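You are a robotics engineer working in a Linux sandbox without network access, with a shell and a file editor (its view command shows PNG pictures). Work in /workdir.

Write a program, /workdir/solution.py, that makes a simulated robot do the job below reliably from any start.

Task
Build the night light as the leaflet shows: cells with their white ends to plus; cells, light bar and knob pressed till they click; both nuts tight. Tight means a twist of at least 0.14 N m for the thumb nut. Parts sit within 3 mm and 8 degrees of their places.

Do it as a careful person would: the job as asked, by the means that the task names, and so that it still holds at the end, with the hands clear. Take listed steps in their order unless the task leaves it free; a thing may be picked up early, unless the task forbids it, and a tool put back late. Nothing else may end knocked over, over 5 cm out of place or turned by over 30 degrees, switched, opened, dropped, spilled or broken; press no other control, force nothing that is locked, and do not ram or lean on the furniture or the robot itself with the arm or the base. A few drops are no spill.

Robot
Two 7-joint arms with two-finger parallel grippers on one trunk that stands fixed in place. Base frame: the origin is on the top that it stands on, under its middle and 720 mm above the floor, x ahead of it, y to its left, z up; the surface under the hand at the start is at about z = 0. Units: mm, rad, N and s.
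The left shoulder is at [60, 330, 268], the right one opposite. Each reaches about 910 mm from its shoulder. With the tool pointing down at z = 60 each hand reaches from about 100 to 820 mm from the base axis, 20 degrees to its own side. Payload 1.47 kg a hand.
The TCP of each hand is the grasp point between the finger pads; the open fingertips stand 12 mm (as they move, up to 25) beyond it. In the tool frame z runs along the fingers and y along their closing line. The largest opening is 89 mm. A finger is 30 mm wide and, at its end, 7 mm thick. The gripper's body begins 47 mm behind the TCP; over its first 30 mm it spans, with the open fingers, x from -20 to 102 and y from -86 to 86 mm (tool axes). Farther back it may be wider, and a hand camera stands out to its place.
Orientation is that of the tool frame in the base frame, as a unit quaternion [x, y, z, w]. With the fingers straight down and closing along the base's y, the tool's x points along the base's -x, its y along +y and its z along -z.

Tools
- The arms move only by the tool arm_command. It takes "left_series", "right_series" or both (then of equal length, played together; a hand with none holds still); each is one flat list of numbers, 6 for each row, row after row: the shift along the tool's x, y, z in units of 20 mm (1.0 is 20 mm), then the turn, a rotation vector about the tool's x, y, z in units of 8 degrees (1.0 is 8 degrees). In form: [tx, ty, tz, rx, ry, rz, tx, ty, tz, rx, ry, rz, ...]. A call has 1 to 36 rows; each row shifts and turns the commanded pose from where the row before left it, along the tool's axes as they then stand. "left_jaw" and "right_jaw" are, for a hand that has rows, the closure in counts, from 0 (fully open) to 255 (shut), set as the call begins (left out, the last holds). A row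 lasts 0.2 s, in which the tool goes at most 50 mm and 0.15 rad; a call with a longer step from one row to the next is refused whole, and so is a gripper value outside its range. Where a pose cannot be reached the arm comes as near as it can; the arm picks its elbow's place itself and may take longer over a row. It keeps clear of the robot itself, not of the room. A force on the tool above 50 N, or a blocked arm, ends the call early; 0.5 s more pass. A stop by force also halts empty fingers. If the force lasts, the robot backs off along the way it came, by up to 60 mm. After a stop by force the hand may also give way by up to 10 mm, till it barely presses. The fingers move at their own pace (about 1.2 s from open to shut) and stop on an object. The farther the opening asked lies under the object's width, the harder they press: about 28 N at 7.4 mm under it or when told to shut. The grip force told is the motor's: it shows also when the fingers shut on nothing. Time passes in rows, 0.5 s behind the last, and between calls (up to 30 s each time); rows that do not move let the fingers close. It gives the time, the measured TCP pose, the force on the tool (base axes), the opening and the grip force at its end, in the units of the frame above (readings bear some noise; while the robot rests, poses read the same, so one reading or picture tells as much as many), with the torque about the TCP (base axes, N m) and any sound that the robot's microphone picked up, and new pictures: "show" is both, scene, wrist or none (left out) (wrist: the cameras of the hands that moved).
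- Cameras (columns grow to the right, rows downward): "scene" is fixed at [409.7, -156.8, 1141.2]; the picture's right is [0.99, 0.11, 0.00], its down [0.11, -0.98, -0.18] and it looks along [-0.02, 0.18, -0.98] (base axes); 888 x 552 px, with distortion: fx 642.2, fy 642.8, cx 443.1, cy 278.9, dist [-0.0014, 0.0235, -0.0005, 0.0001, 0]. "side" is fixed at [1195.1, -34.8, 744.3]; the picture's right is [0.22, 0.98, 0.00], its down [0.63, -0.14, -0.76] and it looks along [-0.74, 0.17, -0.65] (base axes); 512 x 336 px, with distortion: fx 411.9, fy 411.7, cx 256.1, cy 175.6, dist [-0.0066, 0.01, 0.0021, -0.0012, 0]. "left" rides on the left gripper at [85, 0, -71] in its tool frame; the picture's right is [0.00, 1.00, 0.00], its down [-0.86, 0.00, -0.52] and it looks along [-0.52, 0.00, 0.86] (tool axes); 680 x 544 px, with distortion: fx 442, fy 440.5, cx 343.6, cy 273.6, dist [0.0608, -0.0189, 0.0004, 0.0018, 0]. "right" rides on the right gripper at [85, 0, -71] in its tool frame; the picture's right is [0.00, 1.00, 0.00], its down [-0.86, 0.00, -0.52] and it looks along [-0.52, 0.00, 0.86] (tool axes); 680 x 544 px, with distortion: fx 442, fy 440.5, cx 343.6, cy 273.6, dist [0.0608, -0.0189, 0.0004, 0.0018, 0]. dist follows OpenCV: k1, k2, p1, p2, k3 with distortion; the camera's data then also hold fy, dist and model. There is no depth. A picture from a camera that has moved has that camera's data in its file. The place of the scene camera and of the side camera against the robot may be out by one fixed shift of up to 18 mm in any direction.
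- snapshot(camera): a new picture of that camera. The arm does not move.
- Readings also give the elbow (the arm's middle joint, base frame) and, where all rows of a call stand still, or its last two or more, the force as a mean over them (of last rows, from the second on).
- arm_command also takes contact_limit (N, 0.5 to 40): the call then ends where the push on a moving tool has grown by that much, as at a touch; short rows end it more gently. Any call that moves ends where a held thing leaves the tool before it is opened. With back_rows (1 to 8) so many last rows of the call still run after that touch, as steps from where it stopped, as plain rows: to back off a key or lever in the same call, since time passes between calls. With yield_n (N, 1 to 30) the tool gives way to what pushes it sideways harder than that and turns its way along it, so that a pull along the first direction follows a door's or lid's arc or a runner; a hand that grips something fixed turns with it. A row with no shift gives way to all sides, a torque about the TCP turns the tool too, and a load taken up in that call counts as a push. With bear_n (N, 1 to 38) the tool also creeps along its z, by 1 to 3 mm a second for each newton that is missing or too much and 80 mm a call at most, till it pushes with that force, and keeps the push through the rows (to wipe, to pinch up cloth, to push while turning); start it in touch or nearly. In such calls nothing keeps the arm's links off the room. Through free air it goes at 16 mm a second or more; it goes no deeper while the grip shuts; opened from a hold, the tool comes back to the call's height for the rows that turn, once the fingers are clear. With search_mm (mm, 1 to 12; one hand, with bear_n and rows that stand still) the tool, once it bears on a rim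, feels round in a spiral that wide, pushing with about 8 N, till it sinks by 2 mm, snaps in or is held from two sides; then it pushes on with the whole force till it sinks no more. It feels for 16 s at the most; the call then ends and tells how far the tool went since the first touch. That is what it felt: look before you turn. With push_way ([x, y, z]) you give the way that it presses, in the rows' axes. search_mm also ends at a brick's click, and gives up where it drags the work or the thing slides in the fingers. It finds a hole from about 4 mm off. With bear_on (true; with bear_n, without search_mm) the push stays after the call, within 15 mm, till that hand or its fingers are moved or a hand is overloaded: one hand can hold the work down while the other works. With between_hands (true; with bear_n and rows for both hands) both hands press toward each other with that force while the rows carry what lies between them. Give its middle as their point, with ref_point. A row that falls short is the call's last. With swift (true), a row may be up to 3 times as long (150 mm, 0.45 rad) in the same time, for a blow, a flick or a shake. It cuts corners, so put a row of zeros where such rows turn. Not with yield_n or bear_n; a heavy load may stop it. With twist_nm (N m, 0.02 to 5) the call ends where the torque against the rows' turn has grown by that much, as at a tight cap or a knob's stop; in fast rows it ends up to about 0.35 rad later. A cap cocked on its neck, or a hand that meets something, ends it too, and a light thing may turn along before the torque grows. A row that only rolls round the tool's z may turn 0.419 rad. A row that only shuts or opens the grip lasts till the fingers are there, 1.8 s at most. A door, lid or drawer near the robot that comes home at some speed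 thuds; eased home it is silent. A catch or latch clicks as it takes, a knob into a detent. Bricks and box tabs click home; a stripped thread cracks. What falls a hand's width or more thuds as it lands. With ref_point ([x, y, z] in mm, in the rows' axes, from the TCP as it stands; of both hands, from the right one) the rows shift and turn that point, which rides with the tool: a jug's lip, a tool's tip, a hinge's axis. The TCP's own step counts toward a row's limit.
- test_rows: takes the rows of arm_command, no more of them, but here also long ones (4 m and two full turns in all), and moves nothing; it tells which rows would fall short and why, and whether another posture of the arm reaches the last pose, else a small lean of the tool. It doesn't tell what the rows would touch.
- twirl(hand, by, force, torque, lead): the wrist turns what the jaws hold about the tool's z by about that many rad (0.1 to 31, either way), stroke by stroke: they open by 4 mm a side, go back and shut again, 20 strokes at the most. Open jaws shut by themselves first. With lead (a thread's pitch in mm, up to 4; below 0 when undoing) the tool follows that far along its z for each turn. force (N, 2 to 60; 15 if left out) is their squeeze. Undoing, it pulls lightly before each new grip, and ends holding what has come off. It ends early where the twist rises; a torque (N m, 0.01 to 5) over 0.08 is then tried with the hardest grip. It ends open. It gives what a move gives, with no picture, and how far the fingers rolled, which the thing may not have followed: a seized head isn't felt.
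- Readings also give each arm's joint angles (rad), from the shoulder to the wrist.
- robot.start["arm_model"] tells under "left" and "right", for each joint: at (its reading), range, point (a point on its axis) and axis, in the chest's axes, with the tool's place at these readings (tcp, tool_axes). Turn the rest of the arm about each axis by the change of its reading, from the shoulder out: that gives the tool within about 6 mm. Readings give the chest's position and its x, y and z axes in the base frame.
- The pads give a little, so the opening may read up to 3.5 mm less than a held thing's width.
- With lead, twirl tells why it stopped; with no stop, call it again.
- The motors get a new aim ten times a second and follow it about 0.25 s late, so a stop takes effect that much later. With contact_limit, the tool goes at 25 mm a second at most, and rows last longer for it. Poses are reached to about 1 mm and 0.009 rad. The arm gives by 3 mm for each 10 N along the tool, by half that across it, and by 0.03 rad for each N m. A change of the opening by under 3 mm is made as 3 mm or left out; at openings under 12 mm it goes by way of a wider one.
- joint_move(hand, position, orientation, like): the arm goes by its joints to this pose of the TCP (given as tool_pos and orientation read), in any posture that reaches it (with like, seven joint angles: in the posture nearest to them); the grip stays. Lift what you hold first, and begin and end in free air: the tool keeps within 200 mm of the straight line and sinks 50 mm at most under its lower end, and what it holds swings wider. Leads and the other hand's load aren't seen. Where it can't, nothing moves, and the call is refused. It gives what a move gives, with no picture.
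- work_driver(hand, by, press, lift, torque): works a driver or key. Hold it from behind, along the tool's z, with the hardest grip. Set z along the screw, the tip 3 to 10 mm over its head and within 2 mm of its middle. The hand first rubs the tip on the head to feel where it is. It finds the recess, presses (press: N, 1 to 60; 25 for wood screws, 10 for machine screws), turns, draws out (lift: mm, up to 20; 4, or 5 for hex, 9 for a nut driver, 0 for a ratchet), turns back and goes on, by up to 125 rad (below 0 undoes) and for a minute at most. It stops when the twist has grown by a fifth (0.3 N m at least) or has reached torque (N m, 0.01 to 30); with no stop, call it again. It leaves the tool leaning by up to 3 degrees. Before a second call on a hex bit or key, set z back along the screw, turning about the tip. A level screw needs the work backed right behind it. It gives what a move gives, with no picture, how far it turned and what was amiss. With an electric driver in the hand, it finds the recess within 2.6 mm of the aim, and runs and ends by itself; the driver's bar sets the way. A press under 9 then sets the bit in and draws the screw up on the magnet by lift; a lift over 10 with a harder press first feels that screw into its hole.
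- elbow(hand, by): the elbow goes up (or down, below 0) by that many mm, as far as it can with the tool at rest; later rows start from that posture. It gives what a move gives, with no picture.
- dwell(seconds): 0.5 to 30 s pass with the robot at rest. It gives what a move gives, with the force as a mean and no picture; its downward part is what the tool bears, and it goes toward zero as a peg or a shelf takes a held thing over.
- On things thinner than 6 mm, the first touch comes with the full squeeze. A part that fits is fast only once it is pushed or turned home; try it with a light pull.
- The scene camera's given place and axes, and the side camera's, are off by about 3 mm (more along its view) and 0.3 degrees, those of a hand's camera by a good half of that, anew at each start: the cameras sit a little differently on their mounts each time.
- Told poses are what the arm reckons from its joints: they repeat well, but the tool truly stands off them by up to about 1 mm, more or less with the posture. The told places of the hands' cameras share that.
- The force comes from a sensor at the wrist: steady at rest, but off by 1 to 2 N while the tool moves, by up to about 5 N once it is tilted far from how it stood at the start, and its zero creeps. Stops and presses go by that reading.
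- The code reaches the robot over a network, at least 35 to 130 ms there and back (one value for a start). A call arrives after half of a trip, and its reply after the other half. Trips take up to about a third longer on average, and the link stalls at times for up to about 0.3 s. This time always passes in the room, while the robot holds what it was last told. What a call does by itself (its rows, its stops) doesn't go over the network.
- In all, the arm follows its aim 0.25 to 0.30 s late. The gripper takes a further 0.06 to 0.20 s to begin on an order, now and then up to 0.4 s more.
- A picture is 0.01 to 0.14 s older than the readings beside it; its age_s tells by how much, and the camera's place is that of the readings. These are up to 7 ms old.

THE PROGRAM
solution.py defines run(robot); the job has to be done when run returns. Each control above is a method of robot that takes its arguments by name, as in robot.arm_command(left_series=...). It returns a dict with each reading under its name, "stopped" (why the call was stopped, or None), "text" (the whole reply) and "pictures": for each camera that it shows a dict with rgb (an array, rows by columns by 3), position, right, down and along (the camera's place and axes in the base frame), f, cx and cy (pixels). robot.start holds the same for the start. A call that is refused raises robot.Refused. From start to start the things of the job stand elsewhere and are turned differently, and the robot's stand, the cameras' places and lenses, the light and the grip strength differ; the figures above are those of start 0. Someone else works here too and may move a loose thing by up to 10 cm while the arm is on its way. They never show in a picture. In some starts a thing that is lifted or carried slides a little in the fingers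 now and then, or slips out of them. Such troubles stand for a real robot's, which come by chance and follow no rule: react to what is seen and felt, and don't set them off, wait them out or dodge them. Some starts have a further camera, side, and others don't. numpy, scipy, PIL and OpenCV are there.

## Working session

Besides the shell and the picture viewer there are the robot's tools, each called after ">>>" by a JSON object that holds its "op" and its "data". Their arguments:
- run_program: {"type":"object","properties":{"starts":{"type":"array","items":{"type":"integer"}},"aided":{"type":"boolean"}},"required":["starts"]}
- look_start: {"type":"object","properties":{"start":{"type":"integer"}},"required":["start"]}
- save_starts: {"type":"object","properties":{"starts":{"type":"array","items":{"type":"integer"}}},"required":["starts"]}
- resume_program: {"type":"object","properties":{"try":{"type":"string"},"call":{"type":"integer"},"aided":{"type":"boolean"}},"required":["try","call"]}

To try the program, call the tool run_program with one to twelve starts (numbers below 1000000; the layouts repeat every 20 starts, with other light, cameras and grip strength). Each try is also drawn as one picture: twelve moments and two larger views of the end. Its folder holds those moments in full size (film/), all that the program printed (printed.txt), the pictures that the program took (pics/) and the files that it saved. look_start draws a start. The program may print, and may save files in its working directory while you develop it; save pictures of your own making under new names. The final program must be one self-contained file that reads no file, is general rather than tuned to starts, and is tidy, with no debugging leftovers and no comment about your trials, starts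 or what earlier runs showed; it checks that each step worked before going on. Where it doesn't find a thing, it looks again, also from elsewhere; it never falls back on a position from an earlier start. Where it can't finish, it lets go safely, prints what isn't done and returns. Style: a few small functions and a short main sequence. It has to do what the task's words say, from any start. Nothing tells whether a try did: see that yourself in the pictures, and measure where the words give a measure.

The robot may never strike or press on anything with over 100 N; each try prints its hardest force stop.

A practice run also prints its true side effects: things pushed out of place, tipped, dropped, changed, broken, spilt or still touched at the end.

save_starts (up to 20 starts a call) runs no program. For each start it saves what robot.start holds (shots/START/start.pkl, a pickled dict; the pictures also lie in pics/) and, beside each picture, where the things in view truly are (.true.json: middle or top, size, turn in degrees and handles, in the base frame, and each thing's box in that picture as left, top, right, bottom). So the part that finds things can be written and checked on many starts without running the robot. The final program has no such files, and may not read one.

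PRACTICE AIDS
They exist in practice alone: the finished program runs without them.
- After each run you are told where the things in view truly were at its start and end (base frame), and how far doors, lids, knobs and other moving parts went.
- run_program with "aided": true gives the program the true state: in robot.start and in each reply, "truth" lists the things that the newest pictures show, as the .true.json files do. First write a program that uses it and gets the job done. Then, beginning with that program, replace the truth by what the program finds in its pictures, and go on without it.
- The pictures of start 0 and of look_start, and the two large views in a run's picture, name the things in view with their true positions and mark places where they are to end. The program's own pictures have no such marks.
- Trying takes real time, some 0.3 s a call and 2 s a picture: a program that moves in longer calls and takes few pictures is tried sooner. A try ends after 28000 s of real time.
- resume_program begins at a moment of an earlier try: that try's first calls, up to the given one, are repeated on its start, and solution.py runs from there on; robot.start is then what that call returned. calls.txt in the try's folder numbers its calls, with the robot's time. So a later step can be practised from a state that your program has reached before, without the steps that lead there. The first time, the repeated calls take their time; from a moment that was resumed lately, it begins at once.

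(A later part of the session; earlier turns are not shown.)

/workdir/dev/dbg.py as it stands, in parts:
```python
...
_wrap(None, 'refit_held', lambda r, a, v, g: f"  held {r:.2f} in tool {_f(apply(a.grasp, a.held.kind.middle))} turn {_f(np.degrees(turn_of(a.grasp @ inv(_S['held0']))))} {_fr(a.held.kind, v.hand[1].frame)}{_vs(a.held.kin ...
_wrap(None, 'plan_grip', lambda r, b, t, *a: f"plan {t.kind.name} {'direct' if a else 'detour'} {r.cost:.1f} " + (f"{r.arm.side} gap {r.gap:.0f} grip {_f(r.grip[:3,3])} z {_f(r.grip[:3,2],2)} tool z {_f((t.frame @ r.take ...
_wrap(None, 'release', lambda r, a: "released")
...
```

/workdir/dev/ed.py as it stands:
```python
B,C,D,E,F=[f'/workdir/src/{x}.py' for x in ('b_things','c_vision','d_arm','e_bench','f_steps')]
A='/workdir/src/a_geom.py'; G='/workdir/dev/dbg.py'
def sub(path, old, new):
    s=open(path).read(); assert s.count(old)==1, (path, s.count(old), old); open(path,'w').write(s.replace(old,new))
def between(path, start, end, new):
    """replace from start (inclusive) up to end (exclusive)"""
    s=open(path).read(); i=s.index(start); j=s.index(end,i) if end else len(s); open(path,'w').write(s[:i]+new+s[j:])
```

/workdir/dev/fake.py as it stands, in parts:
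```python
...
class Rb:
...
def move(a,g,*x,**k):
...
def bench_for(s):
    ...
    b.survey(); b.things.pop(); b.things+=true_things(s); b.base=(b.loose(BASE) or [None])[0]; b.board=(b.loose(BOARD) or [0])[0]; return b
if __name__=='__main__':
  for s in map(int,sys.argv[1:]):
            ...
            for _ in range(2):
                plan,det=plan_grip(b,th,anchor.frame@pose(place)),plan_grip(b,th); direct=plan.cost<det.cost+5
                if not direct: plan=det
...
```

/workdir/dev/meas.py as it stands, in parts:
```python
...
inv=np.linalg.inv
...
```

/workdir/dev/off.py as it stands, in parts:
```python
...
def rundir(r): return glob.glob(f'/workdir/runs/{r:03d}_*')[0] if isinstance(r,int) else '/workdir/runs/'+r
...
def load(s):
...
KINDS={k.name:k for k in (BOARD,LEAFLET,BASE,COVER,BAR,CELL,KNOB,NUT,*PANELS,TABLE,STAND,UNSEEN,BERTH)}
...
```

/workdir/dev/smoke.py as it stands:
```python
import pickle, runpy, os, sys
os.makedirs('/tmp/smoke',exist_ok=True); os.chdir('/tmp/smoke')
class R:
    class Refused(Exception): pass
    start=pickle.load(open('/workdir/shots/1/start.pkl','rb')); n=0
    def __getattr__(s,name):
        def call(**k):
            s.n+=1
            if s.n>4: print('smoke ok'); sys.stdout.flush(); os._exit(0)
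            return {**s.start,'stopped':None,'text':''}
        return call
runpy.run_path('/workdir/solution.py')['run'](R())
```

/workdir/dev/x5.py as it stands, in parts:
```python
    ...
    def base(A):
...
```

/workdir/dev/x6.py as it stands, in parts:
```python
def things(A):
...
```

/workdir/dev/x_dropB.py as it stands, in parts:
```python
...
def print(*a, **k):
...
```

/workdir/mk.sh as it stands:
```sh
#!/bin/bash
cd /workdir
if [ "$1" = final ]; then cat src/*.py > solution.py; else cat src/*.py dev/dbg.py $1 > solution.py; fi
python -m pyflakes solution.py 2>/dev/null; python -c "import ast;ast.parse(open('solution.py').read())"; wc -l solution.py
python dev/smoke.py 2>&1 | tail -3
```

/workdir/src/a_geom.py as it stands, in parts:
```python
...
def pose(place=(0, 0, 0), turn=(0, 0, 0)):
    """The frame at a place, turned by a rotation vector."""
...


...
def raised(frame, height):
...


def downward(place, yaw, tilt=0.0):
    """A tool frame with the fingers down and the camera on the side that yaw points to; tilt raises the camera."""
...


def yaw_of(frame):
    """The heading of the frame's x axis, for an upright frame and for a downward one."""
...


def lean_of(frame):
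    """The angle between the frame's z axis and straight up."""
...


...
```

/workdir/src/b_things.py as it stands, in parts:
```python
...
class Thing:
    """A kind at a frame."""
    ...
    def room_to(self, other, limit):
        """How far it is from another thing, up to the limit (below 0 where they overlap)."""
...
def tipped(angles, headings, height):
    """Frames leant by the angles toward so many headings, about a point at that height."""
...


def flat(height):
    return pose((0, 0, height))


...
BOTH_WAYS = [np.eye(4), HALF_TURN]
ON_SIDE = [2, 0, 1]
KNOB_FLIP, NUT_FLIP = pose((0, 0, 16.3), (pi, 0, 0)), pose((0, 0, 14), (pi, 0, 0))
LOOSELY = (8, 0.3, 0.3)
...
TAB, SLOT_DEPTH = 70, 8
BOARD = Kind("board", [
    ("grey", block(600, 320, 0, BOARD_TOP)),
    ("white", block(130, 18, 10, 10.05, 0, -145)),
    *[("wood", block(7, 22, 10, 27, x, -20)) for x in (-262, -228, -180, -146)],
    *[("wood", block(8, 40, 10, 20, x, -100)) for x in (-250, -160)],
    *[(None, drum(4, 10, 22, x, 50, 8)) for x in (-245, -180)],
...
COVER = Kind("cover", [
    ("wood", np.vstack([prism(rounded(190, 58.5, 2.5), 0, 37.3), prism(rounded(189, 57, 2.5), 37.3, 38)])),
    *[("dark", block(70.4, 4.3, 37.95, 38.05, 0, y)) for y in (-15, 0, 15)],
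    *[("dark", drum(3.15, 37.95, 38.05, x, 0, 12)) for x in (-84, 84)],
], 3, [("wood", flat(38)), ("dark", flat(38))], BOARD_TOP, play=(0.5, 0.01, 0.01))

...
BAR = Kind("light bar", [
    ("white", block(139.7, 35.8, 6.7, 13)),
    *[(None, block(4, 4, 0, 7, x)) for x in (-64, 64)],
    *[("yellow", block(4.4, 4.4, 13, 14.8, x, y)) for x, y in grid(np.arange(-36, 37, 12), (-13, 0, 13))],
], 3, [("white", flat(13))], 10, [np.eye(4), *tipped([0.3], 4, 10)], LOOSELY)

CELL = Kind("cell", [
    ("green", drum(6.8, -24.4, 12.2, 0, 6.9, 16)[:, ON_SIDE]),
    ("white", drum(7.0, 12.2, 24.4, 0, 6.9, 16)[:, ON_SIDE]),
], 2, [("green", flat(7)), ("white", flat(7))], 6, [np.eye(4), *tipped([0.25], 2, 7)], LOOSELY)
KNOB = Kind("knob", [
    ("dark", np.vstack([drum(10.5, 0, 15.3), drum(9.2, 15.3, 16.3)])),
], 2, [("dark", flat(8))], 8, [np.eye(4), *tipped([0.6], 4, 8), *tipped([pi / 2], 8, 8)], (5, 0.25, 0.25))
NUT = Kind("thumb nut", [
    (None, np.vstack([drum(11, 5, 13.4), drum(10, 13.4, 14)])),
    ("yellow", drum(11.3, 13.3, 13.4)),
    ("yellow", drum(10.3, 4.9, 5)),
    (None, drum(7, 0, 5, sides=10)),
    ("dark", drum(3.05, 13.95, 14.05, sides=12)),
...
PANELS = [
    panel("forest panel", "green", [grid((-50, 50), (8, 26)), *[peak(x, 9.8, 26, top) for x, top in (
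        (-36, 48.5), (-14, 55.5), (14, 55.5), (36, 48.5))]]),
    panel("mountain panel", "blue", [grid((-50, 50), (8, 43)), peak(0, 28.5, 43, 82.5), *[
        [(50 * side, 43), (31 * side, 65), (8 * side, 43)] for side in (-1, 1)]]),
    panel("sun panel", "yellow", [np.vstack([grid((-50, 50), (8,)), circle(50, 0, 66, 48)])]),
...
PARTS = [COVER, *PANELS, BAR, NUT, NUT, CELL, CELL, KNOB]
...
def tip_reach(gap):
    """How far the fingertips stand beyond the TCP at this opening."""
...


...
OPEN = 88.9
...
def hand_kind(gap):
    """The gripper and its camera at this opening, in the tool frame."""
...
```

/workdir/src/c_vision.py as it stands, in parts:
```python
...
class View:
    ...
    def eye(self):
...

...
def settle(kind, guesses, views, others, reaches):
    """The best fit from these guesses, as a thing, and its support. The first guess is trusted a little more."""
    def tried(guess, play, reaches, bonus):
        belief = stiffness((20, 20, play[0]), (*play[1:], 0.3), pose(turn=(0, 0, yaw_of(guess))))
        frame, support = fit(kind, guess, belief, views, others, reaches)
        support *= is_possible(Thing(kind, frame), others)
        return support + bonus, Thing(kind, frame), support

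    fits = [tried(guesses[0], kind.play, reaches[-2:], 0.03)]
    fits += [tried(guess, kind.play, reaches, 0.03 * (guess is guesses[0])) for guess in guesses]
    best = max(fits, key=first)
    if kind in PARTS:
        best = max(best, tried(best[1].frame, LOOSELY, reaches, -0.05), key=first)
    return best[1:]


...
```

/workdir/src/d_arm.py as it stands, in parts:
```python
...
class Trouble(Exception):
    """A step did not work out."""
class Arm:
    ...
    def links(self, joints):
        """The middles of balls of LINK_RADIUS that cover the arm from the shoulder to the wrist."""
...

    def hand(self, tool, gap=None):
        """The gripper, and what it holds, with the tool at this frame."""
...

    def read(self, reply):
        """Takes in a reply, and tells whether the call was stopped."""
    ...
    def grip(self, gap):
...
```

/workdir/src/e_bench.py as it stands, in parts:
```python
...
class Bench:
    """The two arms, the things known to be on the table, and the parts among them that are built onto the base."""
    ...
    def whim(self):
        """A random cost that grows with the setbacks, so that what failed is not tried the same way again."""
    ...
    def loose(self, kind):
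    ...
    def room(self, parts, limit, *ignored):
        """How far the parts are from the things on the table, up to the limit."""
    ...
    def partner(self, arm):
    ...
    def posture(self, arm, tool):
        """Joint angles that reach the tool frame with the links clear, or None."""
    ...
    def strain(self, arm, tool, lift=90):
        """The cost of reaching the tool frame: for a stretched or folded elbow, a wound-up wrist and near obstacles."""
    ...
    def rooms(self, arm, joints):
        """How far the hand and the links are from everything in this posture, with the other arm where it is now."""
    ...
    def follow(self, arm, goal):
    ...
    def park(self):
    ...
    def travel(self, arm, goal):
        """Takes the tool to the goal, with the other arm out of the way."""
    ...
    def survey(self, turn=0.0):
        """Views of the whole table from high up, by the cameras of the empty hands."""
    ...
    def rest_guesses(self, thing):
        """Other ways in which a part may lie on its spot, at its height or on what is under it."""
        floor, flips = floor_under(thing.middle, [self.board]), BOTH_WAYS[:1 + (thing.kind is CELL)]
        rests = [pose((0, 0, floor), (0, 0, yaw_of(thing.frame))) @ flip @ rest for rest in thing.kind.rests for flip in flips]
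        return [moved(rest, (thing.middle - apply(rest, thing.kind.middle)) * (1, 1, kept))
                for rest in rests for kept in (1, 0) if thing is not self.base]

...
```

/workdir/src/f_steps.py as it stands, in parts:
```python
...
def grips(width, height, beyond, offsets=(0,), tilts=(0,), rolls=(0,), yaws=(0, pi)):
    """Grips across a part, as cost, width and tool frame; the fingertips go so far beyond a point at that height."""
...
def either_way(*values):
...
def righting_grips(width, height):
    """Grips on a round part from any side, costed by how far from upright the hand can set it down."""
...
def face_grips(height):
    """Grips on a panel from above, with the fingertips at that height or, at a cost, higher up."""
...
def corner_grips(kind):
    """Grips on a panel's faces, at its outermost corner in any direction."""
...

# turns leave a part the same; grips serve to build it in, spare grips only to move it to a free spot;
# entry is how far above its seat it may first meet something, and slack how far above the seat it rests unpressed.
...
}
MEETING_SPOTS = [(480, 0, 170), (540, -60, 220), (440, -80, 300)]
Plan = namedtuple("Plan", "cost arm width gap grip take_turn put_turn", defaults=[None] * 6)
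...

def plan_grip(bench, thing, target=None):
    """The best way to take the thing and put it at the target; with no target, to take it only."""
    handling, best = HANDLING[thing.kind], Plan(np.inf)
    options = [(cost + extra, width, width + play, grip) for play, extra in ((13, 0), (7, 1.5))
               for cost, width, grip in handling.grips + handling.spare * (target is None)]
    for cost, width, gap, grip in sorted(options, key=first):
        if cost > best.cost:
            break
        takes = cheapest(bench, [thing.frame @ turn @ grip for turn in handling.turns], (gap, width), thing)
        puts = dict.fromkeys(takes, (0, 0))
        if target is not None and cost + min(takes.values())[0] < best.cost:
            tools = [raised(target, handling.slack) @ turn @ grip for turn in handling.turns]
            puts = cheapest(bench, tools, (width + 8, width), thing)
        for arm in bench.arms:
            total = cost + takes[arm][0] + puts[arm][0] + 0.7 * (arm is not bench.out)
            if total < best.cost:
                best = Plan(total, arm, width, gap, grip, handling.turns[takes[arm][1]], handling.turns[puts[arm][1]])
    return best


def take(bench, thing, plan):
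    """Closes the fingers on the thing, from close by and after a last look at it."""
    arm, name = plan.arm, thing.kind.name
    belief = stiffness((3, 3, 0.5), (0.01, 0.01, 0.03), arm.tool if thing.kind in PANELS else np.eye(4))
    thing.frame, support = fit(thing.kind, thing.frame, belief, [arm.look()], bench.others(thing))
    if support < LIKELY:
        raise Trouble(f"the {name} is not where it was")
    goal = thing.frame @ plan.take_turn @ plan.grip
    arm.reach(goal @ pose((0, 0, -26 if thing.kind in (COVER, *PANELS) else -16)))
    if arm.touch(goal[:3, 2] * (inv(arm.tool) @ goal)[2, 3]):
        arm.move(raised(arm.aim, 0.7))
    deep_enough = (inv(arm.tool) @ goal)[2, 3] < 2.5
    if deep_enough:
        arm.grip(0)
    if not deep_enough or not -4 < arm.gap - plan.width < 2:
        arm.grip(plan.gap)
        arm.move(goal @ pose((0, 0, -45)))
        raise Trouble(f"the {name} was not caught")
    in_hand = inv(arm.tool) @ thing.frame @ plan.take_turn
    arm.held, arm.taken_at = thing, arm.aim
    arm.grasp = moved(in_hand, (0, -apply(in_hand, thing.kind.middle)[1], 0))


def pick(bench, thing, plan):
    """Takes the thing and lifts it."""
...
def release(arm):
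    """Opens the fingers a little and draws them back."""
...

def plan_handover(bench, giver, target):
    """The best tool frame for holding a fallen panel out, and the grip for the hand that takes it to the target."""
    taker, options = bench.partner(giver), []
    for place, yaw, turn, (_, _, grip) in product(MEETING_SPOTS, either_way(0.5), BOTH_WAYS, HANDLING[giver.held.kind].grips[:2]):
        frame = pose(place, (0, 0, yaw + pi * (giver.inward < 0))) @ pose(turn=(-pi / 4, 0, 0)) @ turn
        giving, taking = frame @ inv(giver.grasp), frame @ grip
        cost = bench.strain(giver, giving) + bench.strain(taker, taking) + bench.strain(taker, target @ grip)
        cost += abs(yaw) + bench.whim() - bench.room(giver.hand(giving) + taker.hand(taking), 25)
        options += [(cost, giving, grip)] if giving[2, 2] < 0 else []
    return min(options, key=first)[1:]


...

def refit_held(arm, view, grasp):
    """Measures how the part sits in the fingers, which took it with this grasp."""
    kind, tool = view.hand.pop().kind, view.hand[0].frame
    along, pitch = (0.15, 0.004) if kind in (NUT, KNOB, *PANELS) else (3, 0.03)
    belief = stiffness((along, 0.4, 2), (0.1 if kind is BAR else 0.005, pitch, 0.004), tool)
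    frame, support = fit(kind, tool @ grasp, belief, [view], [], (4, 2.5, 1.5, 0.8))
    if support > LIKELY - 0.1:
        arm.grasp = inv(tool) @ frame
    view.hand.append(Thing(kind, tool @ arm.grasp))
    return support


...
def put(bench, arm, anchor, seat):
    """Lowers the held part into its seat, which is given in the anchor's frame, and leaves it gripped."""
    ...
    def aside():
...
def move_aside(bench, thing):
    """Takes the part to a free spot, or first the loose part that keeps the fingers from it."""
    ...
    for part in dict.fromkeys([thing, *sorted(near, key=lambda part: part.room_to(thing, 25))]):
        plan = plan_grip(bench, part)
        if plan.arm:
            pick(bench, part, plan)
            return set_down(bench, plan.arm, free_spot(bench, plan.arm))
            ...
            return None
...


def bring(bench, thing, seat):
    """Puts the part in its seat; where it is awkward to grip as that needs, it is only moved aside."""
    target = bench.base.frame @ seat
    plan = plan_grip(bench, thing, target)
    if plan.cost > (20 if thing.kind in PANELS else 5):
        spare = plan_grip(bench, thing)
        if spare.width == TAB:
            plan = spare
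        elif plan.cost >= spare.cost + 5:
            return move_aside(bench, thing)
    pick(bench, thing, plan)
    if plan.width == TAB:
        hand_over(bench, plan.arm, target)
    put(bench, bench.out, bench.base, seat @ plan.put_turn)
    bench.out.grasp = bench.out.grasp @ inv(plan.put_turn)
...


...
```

View /workdir/v/a.png

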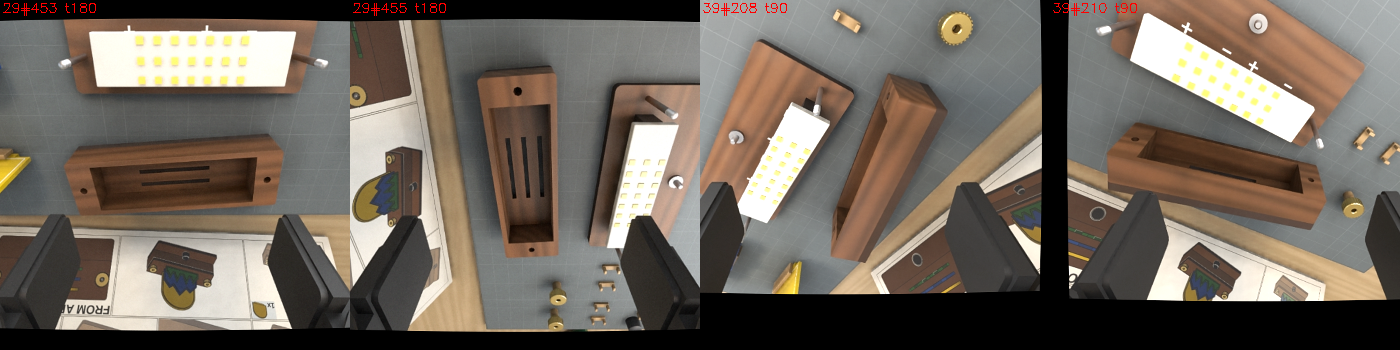

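View /workdir/runs/022_start160/pics/000_scene.png

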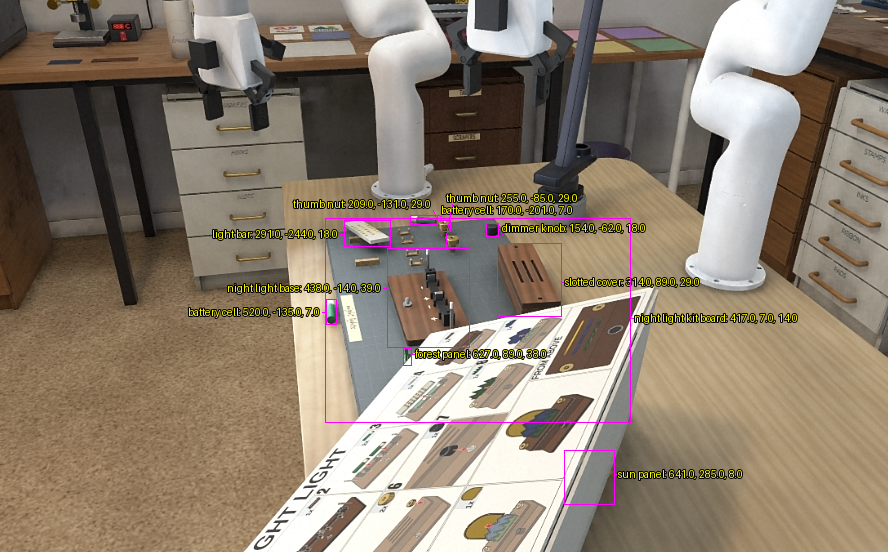

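View /workdir/runs/022_start160/pics/000_side.png

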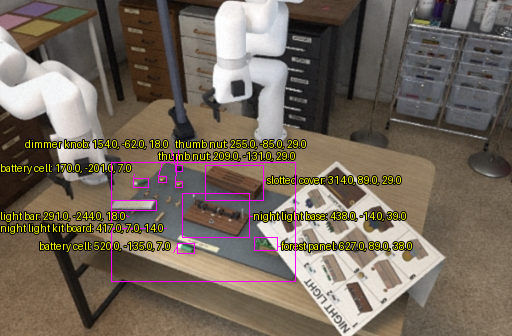

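```bash
cd /workdir; grep -l "refit light bar.*tilt 180" runs/*/log.txt; grep -h "light bar.*tilt 180" runs/01[79]_*/log.txt | head -12 | cut -c1-150
```

```text
runs/019_start122/log.txt
#144 256s   refit light bar n2 0.05 [381.3 -186.1 19.2] yaw 8.9 lean 14.9 | d [-8.7 25.9 2.2] yaw 24 tilt 180
#144 256s search light bar 0.42 [390.6 -211.9 13.3] yaw -156.1 lean 11.6 | d [0.6 0.1 -3.7] yaw 24 tilt 180
#148 263s   refit light bar n2 0.41 [390.7 -212.7 11.7] yaw -156.1 lean 2.5 | d [0.7 -0.7 -5.3] yaw 24 tilt 180
#159 279s search light bar 0.41 [391.4 -212.7 13.3] yaw -156.1 lean 8.4 | d [1.4 -0.7 -3.7] yaw 24 tilt 180
#163 291s   refit light bar n2 0.42 [390.9 -211.4 12.9] yaw -155.8 lean 11.8 | d [0.9 0.6 -4.1] yaw 24 tilt 180
#175 311s search light bar 0.45 [392.2 -212.0 15.1] yaw 23.8 lean 11.4 | d [2.2 -0.0 -1.9] yaw 24 tilt 180
#180 322s   refit light bar n2 0.53 [391.2 -211.7 10.0] yaw 24.0 lean 1.4 | d [1.2 0.3 -7.0] yaw 24 tilt 180
#193 347s   refit light bar n2 0.50 [390.8 -211.9 9.7] yaw 24.0 lean 1.3 | d [0.8 0.1 -7.3] yaw 24 tilt 180
#206 373s   refit light bar n2 0.45 [391.0 -211.6 10.2] yaw 23.9 lean 0.5 | d [1.0 0.4 -6.8] yaw 24 tilt 180
#206 373s search light bar 0.45 [391.0 -211.7 10.2] yaw 23.9 lean 0.7 | d [1.0 0.3 -6.8] yaw 24 tilt 180
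#210 381s   refit light bar n2 0.44 [391.2 -211.7 10.3] yaw 24.1 lean 0.7 | d [1.2 0.3 -6.7] yaw 24 tilt 180
#223 403s search light bar 0.40 [391.6 -212.5 13.3] yaw -156.1 lean 8.8 | d [1.6 -0.5 -3.7] yaw 24 tilt 180
```

```bash
cd /workdir; cat v/fk.txt; PYTHONPATH=dev python - <<'EOF'
from ed import *
sub(B,'''def flat(height):''','''def overturned(middle, quarters, height):
    """The frame rolled by quarter turns about its x axis, with the point that was middle high now at that height."""
    return pose((0, 0, height), (quarters * pi / 2, 0, 0)) @ pose((0, 0, -middle))


def flat(height):''')
sub(B,'KNOB_FLIP, NUT_FLIP = pose((0, 0, 16.3), (pi, 0, 0)), pose((0, 0, 14), (pi, 0, 0))','KNOB_FLIP, NUT_FLIP, BAR_FLIP = overturned(16.3, 2, 0), overturned(14, 2, 0), overturned(14.8, 2, 0)\nCOVER_FLIPS = [overturned(19, quarters, height) for quarters, height in ((1, 29.3), (2, 19), (3, 29.3))]')
sub(B,'BOARD_TOP, play=(0.5, 0.01, 0.01))','BOARD_TOP, [np.eye(4), *COVER_FLIPS], (0.5, 0.01, 0.01))')
sub(B,'10, [np.eye(4), *tipped([0.3], 4, 10)], LOOSELY)','10, [np.eye(4), *tipped([0.3], 4, 10), BAR_FLIP], LOOSELY)')
sub(C,'''    """The best fit from these guesses, as a thing, and its support. The first guess is trusted a little more."""''','''    """The best fit from these guesses, as a thing, and its support.

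    The first guess is trusted a little more, and a part that hides its marked top less.
    """''')
sub(C,'return support + bonus, Thing(kind, frame), support','return support + bonus - 0.15 * (kind in (BAR, COVER) and lean_of(frame) > 1), Thing(kind, frame), support')
sub(E,'''        rests = [pose((0, 0, floor), (0, 0, yaw_of(thing.frame))) @ flip @ rest for rest in thing.kind.rests for flip in flips]''',
'''        spot = pose((0, 0, floor), (0, 0, np.arctan2(thing.frame[1, 0], thing.frame[0, 0])))
        rests = [spot @ flip @ rest for rest in thing.kind.rests for flip in flips]''')
between(F,'# turns leave a part','MEETING_SPOTS','''def passing_grips(flip, width, height, beyond):
    """Grips near either end of a part that lies overturned so, which leave its middle free for the other hand."""
    options = grips(width, height, beyond, (55, -55), rolls=either_way(0.25))
    return [(cost, width, inv(flip) @ grip) for cost, _, grip in options]


# turns leave a part the same; grips serve to build it in, spare grips only to move it to a free spot, and passing grips
# to hand it over; entry is how far above its seat it may first meet something, and slack how far it rests unpressed.
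Handling = namedtuple("Handling", "turns entry slack grips spare passing", defaults=[[]])
ROUND = [pose(turn=(0, 0, angle)) for angle in np.arange(24) * pi / 12]
ROLLED = [pose((0, 0, 6.9), (angle, 0, 0)) @ pose((0, 0, -6.9)) for angle in either_way(0.15)]
TAB_GRIPS = [(4 * lift, TAB, face @ pose(turn=(pi / 2, 0, 0)) @ downward((0, -9, lift - 2 + tip_reach(TAB)), yaw))
             for lift, face, yaw in product((0.5, 1.2, 1.9), BOTH_WAYS, (pi / 2, -pi / 2))]
HANDLING = {
    CELL: Handling(ROLLED, 13, 8.5, grips(13.8, 6.9, 3.5, either_way(6, 12), either_way(0.15, 0.3)), [
        *grips(13.8, 6.9, 3.5, either_way(18, 26), either_way(0.3)), *grips(13.8, 6.9, -0.5, either_way(8), (0.4, -0.4)),
        *grips(49, 6.9, 3.5, either_way(4, 9), either_way(0.25, 0.5), yaws=(pi / 2, -pi / 2))]),
    BAR: Handling(BOTH_WAYS, 8, 6, *(grips(35.8, 9.9, 4.3, offsets, either_way(0.15), either_way(0.2, 0.4), [0])
                                     for offsets in (either_way(15, 30), either_way(45, 58, 70)[1:])),
                  passing_grips(BAR_FLIP, 35.8, 4.9, 3.5)),
    COVER: Handling([np.eye(4)], 49, 2, grips(59, 26, 10, either_way(15)), grips(59, 30, 5, either_way(35)), [
        grip for way in zip(COVER_FLIPS, (38, 59, 38), (46, 26, 46)) for grip in passing_grips(*way, 8)]),
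    NUT: Handling(ROUND, 11, 7, grips(22, 9.5, 4.5, either_way(4, 8), yaws=[0]), righting_grips(22, 9.5)),
    KNOB: Handling(ROUND, 11, 5, grips(21, 9, 4, either_way(4, 8), yaws=[0]), righting_grips(21, 8)),
    **{kind: Handling([np.eye(4)], 13, 2.5, face_grips(height), corner_grips(kind), TAB_GRIPS)
       for kind, height in zip(PANELS, (18, 55, 88))},
}
''')
between(F,'def plan_grip','    for cost, width, gap, grip in sorted','''def plan_grip(bench, thing, choices, target=None):
    """The best of these grips for taking the thing and putting it at the target; with no target, for taking it only."""
    handling, best = HANDLING[thing.kind], Plan(np.inf)
    options = [(cost + extra, width, width + play, grip)
               for play, extra in ((13, 0), (7, 1.5)) for cost, width, grip in choices]
''')
sub(F,'''(0.01, 0.01, 0.03), arm.tool if thing.kind in PANELS else np.eye(4))''','''(0.01, 0.01, 0.03), arm.tool)''')
sub(F,'arm.move(raised(arm.aim, 0.7))','arm.move(arm.aim @ pose((0, 0, -0.7)))')
between(F,'def plan_handover','def refit_held','''def rate_meeting(bench, giver, giving, taking):
    """The cost of having both tools at these frames, or infinity where the arms would come near each other."""
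    arms, tools = (giver, bench.partner(giver)), (giving, taking)
    if taking[2, 2] > 0.2 or taking[1, 2] * giver.inward > -0.3:
        return np.inf
    cost = sum(bench.strain(arm, tool) for arm, tool in zip(arms, tools))
    if cost == np.inf or cdist(*(arm.links(bench.posture(arm, tool)) for arm, tool in zip(arms, tools))).min() < 130:
        return np.inf
    hands = [Thing(hand_kind(round(OPEN)), tool) for tool in tools]
    return cost - hands[0].room_to(hands[1], 6) - bench.room([*giver.hand(giving), hands[1]], 25)


def plan_handover(bench, giver, target):
    """The best tool frame for holding an overturned part out, and the grip for the hand that takes it to the target."""
    handling, taker, options = HANDLING[giver.held.kind], bench.partner(giver), []
    ways = [(width, turn @ grip) for cost, width, grip in handling.grips for turn in handling.turns if cost == 0]
    for place, yaw, lean, roll in product(MEETING_SPOTS, either_way(0.5), (pi / 4, pi / 2), np.arange(4) * pi / 2):
        giving = downward(place, yaw) @ pose(turn=(giver.inward * lean, 0, 0)) @ pose(turn=(0, 0, roll))
        options += [(rate_meeting(bench, giver, giving, giving @ giver.grasp @ grip) + abs(yaw) + bench.whim(),
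                     giving, Plan(0, taker, width, width + 16, grip, np.eye(4))) for width, grip in ways]
    cost, giving, plan = min(options, key=first)
    if cost == np.inf:
        raise Trouble("the hands cannot meet")
    return giving, plan


def hand_over(bench, giver, target):
    """Passes an overturned part to the other hand, which takes it by its top."""
    part, (giving, plan) = giver.held, plan_handover(bench, giver, target)
    bench.travel(giver, giving)
    part.frame, taker = giver.tool @ giver.grasp, plan.arm
    try:
        taker.grip(plan.gap)
        bench.follow(taker, part.frame @ plan.grip @ pose((0, 0, -45)))
        take(bench, part, plan)
        taker.taken_at, bench.out = target @ plan.grip, taker
        release(giver)
    finally:
        idle = bench.partner(bench.out)
        bench.follow(idle, idle.parking)


''')
sub(F,'''        plan = plan_grip(bench, part)
''','''        plan = plan_grip(bench, part, HANDLING[part.kind].grips + HANDLING[part.kind].spare)
''')
between(F,'def bring(','    put(bench, bench.out','''def bring(bench, thing, seat):
    """Puts the part in its seat; where it is awkward to grip as that needs, it is only moved aside."""
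    target, handling = bench.base.frame @ seat, HANDLING[thing.kind]
    plan, passing = plan_grip(bench, thing, handling.grips, target), plan_grip(bench, thing, handling.passing)
    if passing.cost + 10 < plan.cost:
        plan = passing
    elif plan.cost > (20 if thing.kind in PANELS else 5):
        if plan.cost >= plan_grip(bench, thing, handling.grips + handling.spare).cost + 5:
            return move_aside(bench, thing)
    pick(bench, thing, plan)
    if plan is passing:
        hand_over(bench, plan.arm, target)
''')
sub(G,"lambda r, b, t, *a: f\"plan {t.kind.name} {'direct' if a else 'detour'}","lambda r, b, t, c, *a: c and f\"plan {t.kind.name} {'direct' if a else 'passing' if c is HANDLING[t.kind].passing else 'detour'}")
EOF
sed -i 's/plan,det=plan_grip(b,th,anchor.frame@pose(place)),plan_grip(b,th)/H=HANDLING[kind]; plan,det=plan_grip(b,th,H.grips,anchor.frame@pose(place)),plan_grip(b,th,H.grips+H.spare)/' dev/fake.py; cat dev/h4.py | head -40
```

```text
import sys,glob; sys.path.insert(0,'dev'); sys.path.insert(0,'.')
from meas import *
from mont import mont
B=pose([490,100,10],[0,0,np.pi/2]); ims=[]
d='runs/008_start51'; L=[l for l in open(d+'/printed.txt') if l.startswith('SHOT')]
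fs=[f for f in sorted(glob.glob(d+'/pics/*_[lr]*.json')) if '/000_' not in f and 'true' not in f]
for f,l in zip(fs,L): print(f[-14:-5],l[5:28],end=' | ')
def ld(f): n,c=f.split('/')[-1][:-5].split('_'); return V(loadpic(d,int(n),c))
mont([f[:-4]+'png' for f,l in zip(fs,L) if 'nut' in l or 'cell' in l or 'bar' in l][:12],cols=4,scale=0.68)
```

```bash
cd /workdir; PYTHONPATH=dev python - <<'EOF'
from ed import *
between(F,'def plan_handover','def hand_over','''def plan_handover(bench, giver, target):
    """The best tool frame for holding an overturned part out, and the plan for the hand that takes it to the target."""
    handling, taker, options = HANDLING[giver.held.kind], bench.partner(giver), []
    plans = [Plan(bench.strain(taker, target @ turn @ grip), taker, width, width + 16, turn @ grip, np.eye(4))
             for cost, width, grip in handling.grips for turn in handling.turns if cost == 0]
    for place, yaw, lean, roll in product(MEETING_SPOTS, either_way(0.5), (pi / 4, pi / 2), np.arange(4) * pi / 2):
        giving = downward(place, yaw) @ pose(turn=(giver.inward * lean, 0, 0)) @ pose(turn=(0, 0, roll))
        for plan in plans:
            cost = plan.cost + rate_meeting(bench, giver, giving, giving @ giver.grasp @ plan.grip)
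            options.append((cost + abs(yaw) + bench.whim(), giving, plan))
    cost, giving, plan = min(options, key=first)
    if cost == np.inf:
        raise Trouble("the hands cannot meet")
    return giving, plan


''')
EOF
cat > dev/n6.py <<'EOF'
from fake import *
for s in (5,12):
  for kind,flip,place in [(PANELS[2],pose((0,0,2),(pi/2,0,0)),(0,33,40)),(BAR,BAR_FLIP,(0,18,23))]+[(COVER,f,(0,18,10)) for f in COVER_FLIPS]:
    for side in (0,1):
      b=bench_for(s); giver=b.arms[side]; t0=time.time()
      th=b.loose(kind)[0]; b.things.remove(th); th=Thing(kind,pose((400,-330*giver.inward,0),(0,0,s))@flip); b.things.append(th)
      opts=[g for g in HANDLING[kind].passing if (th.frame@g[2])[2,2]<-0.99]
      _,w,g=opts[s%len(opts)]; T=th.frame@g; giver.gap=w+13
      try:
        b.travel(giver,T@pose((0,0,-45))); giver.gap=w; giver.held=th; giver.grasp=inv(g); giver.move(T@pose((0,0,-50)))
        target=b.base.frame@pose(place); giving,plan=plan_handover(b,giver,target); b.travel(giver,giving); th.frame=giving@giver.grasp
        tk=plan.arm; tk.gap=plan.gap; G=th.frame@plan.grip; b.follow(tk,G@pose((0,0,-45))); tk.move(G); r=b.rooms(tk,tk.joints)
        tk.held,tk.grasp,giver.held,b.out=th,inv(plan.grip),None,tk; tk.gap=plan.width; giver.gap+=10; giver.move(giving@pose((0,0,-55))); b.follow(giver,giver.parking); b.travel(tk,raised(target@plan.grip,60))
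        print(s,kind.name,giver.side,giving[:3,3],giving[:3,2].round(1),G[:3,2].round(1),r.round(),f'{time.time()-t0:.0f}s')
      except Trouble as e: print(s,kind.name,giver.side,'**',e)
EOF
cd dev; python n6.py; cat ../v/fk.txt
```

```text
5 sun panel right [540. -60. 220.] [ 0.   0.7 -0.7] [-0.  -0.7 -0.7] [ 8. 45.] 2s
5 sun panel left [480.   0. 170.] [ 0.  -0.7 -0.7] [-0.   0.7 -0.7] [ 8. 45.] 1s
5 light bar right [440. -80. 300.] [ 0.  1. -0.] [ 0. -1.  0.] [ 8. 45.] 4s
5 light bar left [540. -60. 220.] [ 0. -1.  0.] [-0.  1. -0.] [ 8. 35.] 4s
5 cover right [440. -80. 300.] [ 0.5  0.9 -0. ] [ 0.9 -0.5  0. ] [ 8. 45.] 7s
5 cover left [440. -80. 300.] [ 0.  -0.7 -0.7] [ 0.   0.7 -0.7] [ 8. 45.] 1s
5 cover right [440. -80. 300.] [ 0.  1. -0.] [ 0. -1.  0.] [ 8. 45.] 4s
5 cover left [440. -80. 300.] [ 0. -1.  0.] [-0.  1. -0.] [ 8. 45.] 3s
5 cover right [440. -80. 300.] [ 0.   0.7 -0.7] [ 0.  -0.7 -0.7] [ 8. 45.] 2s
5 cover left [440. -80. 300.] [ 0.3 -0.6 -0.7] [-0.3  0.6 -0.7] [ 8. 45.] 1s
12 sun panel right [440. -80. 300.] [ 0.   0.7 -0.7] [ 0.  -0.7 -0.7] [ 8. 45.] 2s
12 sun panel left [440. -80. 300.] [ 0.  -0.7 -0.7] [-0.   0.7 -0.7] [ 8. 45.] 1s
12 light bar right [480.   0. 170.] [ 0.  1. -0.] [ 0. -1.  0.] [ 8. 36.] 4s
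12 light bar left [480.   0. 170.] [ 0. -1.  0.] [-0.  1. -0.] [ 8. 45.] 3s
12 cover right [540. -60. 220.] [-0.3  0.6 -0.7] [ 0.3 -0.6 -0.7] [ 8. 45.] 2s
12 cover left ** no clear way was found
12 cover right [480.   0. 170.] [ 0.  1. -0.] [ 0. -1.  0.] [ 8. 36.] 3s
12 cover left ** no clear way was found
12 cover right [480.   0. 170.] [ 0.   0.7 -0.7] [ 0.  -0.7 -0.7] [ 8. 45.] 1s
12 cover left ** no clear way was found
1 cel:r6(27/-12/0) cel:r1 lig:r0 cov:r1 thu:r0 thu:l1 kno:l0 for:l1 mou:l3(17/-0/0) sun:l0 22s 82
2 cel:l1 cel:l4(27/6/0) lig:l1 cov:l1 thu:l0 thu:l0 kno:l9(34/8/33) for:l1 mou:l3(17/0/0) sun:l1 28s 82
3 cel:l1 cel:l1 lig:l3(49/-30/0) cov:l1 thu:l0 thu:l0 kno:l0 for:l2 mou:l3(17/0/0) sun:l1 20s 77
4 cel:l5(27/5/17) cel>:l6(62/0/23) [lean 0] cel:l1 lig:l8(49/-15/1) cov:l1 thu:l0 thu:l0 kno:l0 for:l0 mou:l3(17/0/0) sun:l1 19s 83
5 cel:l1 cel:r0 lig:r8(49/15/3) cov:r0 thu:r0 thu:r0 kno>:r6(34/-23/21) [lean 20] kno:r0 for:l0 mou:l2 sun:l0 20s 87
6 cel>:r2 [lean 0] cel:r1 cel>:r1 [lean 0] cel:r1 lig:r0 cov:r0 thu:r0 thu:l1 kno:l3(34/8/0) for:l1 mou:l3(17/-0/0) sun:l1 19s 91
7 cel:l1 cel:r1 lig:**no grip** cov:r0 thu:r0 thu:r0 kno:r0 for:l0 mou:l2 sun:l0 21s 72
8 cel>:r3(27/-26/0) [lean 0] cel:r1 cel:r1 lig:l3(49/0/0) cov:l0 thu:l0 thu:l0 kno>:l12(34/-23/13) [lean 54] kno:l0 for:l1 mou:l3(17/-0/0) sun:l0 35s 97
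9 cel:r4(27/0/0) cel:r3(21/6/0) lig>:r9(49/58/1) [lean 23] lig:r0 cov:r0 thu:r0 thu:r0 kno:r1 for:l0 mou:l2 sun:l0 35s 85
10 cel:l1 cel>:r4(21/-18/0) [lean 0] cel:r1 lig:r2 cov:r1 thu:r1 thu:r0 kno:r1 for:l2 mou:l2 sun:l0 43s 86
11 cel:r2 cel>:r1 [lean 0] cel:r1 lig:r4(49/30/0) cov:r0 thu:r0 thu:l1 kno:l1 for:l1 mou:l3(17/-0/0) sun:l0 22s 89
12 cel>:r2 [lean 0] cel:r1 cel:r2 lig:l9(49/0/11) cov:l0 thu:l0 thu:l0 kno:l0 for:l1 mou:l3(17/-0/0) sun:l1 28s 88
13 cel>:l1 [lean 0] cel:l1 cel:l1 lig:r5(49/0/11) cov:r0 thu:l1 thu:l0 kno:l1 for:l1 mou:l3(17/0/0) sun:l1 36s 86
14 cel>:l6(27/3/24) [lean 0] cel:l1 cel:l1 lig>:r8(49/70/1) [lean 23] lig:r1 cov:r0 thu:l1 thu:l0 kno>:l16(34/-23/25) [lean 66] kno:l0 for:l1 mou:l3(17/0/0) sun:l1 35s 102
15 cel:l3(27/6/9) cel:r1 lig>:r11(49/70/1) [lean 23] lig:r0 cov:r0 thu:l1 thu:l0 kno:r14(28/-8/39) for:l1 mou:l3(17/0/0) sun:l1 32s 101
16 cel:l2 cel:l1 lig:l2 cov:l1 thu:l0 thu:l0 kno:l1 for:l2 mou:l2 sun:l0 20s 71
17 cel>:l1 [lean 0] cel:l1 cel:l3(27/6/0) lig:r5(49/0/11) cov:r1 thu:l1 thu:l0 kno:l1 for:l2 mou:l3(17/0/0) sun:l1 52s 88
18 cel>:r1 [lean 0] cel:r1 cel:r1 lig:l11(49/27/9) cov:l0 thu:l0 thu:l0 kno:r8(34/8/0) for:l1 mou:l3(17/-0/0) sun:l0 45s 101
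19 cel:l1 cel:r0 lig:r0 cov:r0 thu:r0 thu:l1 kno:r1 for:l1 mou:l3(17/-0/0) sun:l1 26s 93
```

```bash
cd /workdir/dev; cat >> fake.py <<'EOF'
def bench_at(r,call):
    s=int(r.split('start')[1]); b=Bench(Rb(s))
    for a in b.arms: a.move(raised(a.tool,380-a.tool[2,3]))
    b.survey(); b.park(); V=pickle.load(open(rundir(r)+'/views.pkl','rb')); d=[v for v in V if v['call']>call][0]
    b.things=[Thing(KINDS[n],F) for n,F in d['things'] if n in KINDS]; b.base=[t for t in b.things if t.kind.name=='base'][0]; b.board=b.loose(BOARD)[0]; return b
def show(p,t): return f"{p.cost:.1f} "+(f"{p.arm.side[0]} gap {p.gap:.0f} at {p.grip[:3,3].round()} z {p.grip[:3,2].round(2)} world {(t.frame@p.take_turn@p.grip)[:3,2].round(2)}" if p.arm else '')
EOF
python - <<'EOF'
import re
s=open('fake.py').read(); i=s.index('def bench_at'); tail=s[i:]; s=s[:i]; j=s.index("if __name__"); open('fake.py','w').write(s[:j]+tail+s[j:])
EOF
cat > n7.py <<'EOF'
from fake import *
for r in ('020_start147','020_start145','020_start144','020_start155','020_start143','019_start129'):
    L=[l for l in open(rundir(r)+'/log.txt') if 'plan light bar direct' in l]
    for l in L[:2]:
        c=int(l.split()[0][1:]); b=bench_at(r,c); t=b.loose(BAR)[0]; H=HANDLING[BAR]; t0=time.time()
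        print(r,c,l.split('direct')[1][:60].strip(),'\n    direct',show(plan_grip(b,t,H.grips,b.base.frame@pose((0,18,23))),t),'\n    spare',show(plan_grip(b,t,H.grips+H.spare),t),f'{time.time()-t0:.0f}s')
EOF
python n7.py
```

```text
020_start147 128 8.6 right gap 49 grip [27.4 -6.4 29.3] z [0.14 0.39 -0.91] 
    direct 10.2 r gap 49 at [30.  6. 25.] z [ 0.   -0.39 -0.92] world [-0.07 -0.   -1.  ] 
    spare 7.8 r gap 49 at [-30.  -6.  25.] z [ 0.    0.39 -0.92] world [-0.07 -0.   -1.  ] 4s
020_start147 195 0.6 right gap 49 grip [0.0 0.0 30.1] z [0.00 -0.00 -1.00] t 
    direct 1.2 l gap 49 at [ 0.  0. 30.] z [ 0. -0. -1.] world [-0.01  0.05 -1.  ] 
    spare 1.0 l gap 49 at [ 0.  0. 30.] z [ 0. -0. -1.] world [-0.01  0.05 -1.  ] 0s
020_start145 148 5.8 right gap 49 grip [-15.0 6.4 25.0] z [-0.00 -0.39 -0.92 
    direct 6.5 r gap 49 at [15. -6. 25.] z [ 0.    0.39 -0.92] world [ 0.03 -0.05 -1.  ] 
    spare 3.6 r gap 49 at [15. -6. 25.] z [ 0.    0.39 -0.92] world [ 0.03 -0.05 -1.  ] 2s
020_start144 268 6.2 left gap 49 grip [-15.0 -6.4 25.0] z [0.00 0.39 -0.92] 
    direct 6.9 l gap 49 at [-15.  -6.  25.] z [ 0.    0.39 -0.92] world [-0.02 -0.01 -1.  ] 
    spare 4.3 l gap 49 at [-15.  -6.  25.] z [ 0.    0.39 -0.92] world [-0.02 -0.01 -1.  ] 1s
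020_start155 124 inf 
    direct inf  
    spare 10.7 r gap 49 at [70.  6. 25.] z [ 0.   -0.39 -0.92] world [-0.   -0.01 -1.  ] 1s
020_start155 152 12.4 left gap 43 grip [-27.4 6.4 29.3] z [-0.14 -0.39 -0.91 
    direct 15.2 l gap 43 at [-28.   6.  27.] z [-0.14 -0.39 -0.91] world [-0.12  0.08 -0.99] 
    spare 8.9 l gap 49 at [-58.   6.  25.] z [ 0.   -0.39 -0.92] world [-0. -0. -1.] 2s
020_start143 156 3.6 left gap 49 grip [30.0 -0.0 30.1] z [0.00 0.00 -1.00] t 
    direct 4.3 l gap 49 at [-30.   0.  30.] z [ 0. -0. -1.] world [ 0.14  0.15 -0.98] 
    spare 3.7 l gap 49 at [-33.   0.  28.] z [ 0.15 -0.   -0.99] world [ 0.03  0.05 -1.  ] 3s
020_start143 175 inf 
    direct inf  
    spare 9.8 r gap 49 at [70.  6. 25.] z [ 0.   -0.39 -0.92] world [-0.01 -0.01 -1.  ] 2s
019_start129 359 6.7 right gap 49 grip [27.0 -3.6 32.1] z [0.15 0.20 -0.97] 
    direct 9.6 r gap 49 at [-15.   6.  25.] z [ 0.   -0.39 -0.92] world [ 0.02  0.   -1.  ] 
    spare 6.3 r gap 49 at [58. -4. 28.] z [ 0.    0.2  -0.98] world [-0.17 -0.04 -0.98] 3s
019_start129 381 7.5 right gap 49 grip [27.0 -3.6 32.1] z [0.15 0.20 -0.97] 
    direct 9.2 r gap 49 at [-30.   6.  25.] z [ 0.   -0.39 -0.92] world [ 0.02  0.   -1.  ] 
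    spare 6.8 r gap 49 at [-30.   6.  25.] z [ 0.   -0.39 -0.92] world [ 0.02  0.   -1.  ] 2s
```

```bash
cd /workdir; cat > dev/x_res.py <<'EOF'

PARTS.remove(CELL)
STEPS = STEPS[3:4]
EOF
./mk.sh dev/x_res.py; for s in 125 129 139; do grep "DRILL dropped cover" runs/019_start$s/log.txt; done; grep "DRILL dropped light" runs/019_start122/log.txt
```

```text
1548 solution.py
smoke ok
#220 383s !!! TROUBLE DRILL dropped cover at [470 11 146]
#442 752s !!! TROUBLE DRILL dropped cover at [454 6 146]
#201 364s !!! TROUBLE DRILL dropped cover at [462 44 146]
#135 241s !!! TROUBLE DRILL dropped light bar at [386 -189 110]
```

>>> {"op": "resume_program", "data": {"try": "019_start125", "call": 220, "aided": true}}

```text
start 125: the program ran to its end; ended at 541 s after 79 calls; force stops 0; side effects: none; picture: runs/023_start125/film.png
truly, at the start (base frame, mm): slotted cover middle [367.0, 35.0, 29.0], turned 106.0 degrees; forest panel middle [580.0, 205.0, 38.0], turned 90.0 degrees; mountain panel middle [495.0, 205.0, 52.0], turned 90.0 degrees; sun panel middle [410.0, 205.0, 68.0], turned 90.0 degrees; battery cell middle [527.0, -338.0, 7.0], turned -25.0 degrees; battery cell middle [380.0, -164.0, 17.0], turned -35.0 degrees; light bar middle [535.0, -162.0, 19.0], turned -169.0 degrees; thumb nut middle [440.0, -245.0, 29.0], turned 90.0 degrees; thumb nut middle [440.0, -180.0, 29.0], turned 90.0 degrees; dimmer knob middle [663.0, -213.0, 11.0], turned -98.0 degrees; night light base middle [520.0, 0.0, 39.0], turned 90.0 degrees; night light kit board middle [490.0, 0.0, 14.0], turned 90.0 degrees; night light leaflet middle [181.0, -31.0, 133.0], turned 94.0 degrees
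truly, at the end (base frame, mm): slotted cover middle [394.0, 10.0, 29.0], turned 87.0 degrees; forest panel middle [580.0, 205.0, 38.0], turned 90.0 degrees; mountain panel middle [495.0, 205.0, 52.0], turned 90.0 degrees; sun panel middle [410.0, 205.0, 68.0], turned 90.0 degrees; battery cell middle [527.0, -338.0, 7.0], turned -25.0 degrees; battery cell middle [501.0, 28.0, 31.0], turned 90.0 degrees; light bar middle [501.0, -1.0, 40.0], turned 90.0 degrees; thumb nut middle [440.0, -245.0, 29.0], turned 90.0 degrees; thumb nut middle [440.0, -180.0, 29.0], turned 90.0 degrees; dimmer knob middle [663.0, -213.0, 11.0], turned -98.0 degrees
the base was not found; not done: cover
```

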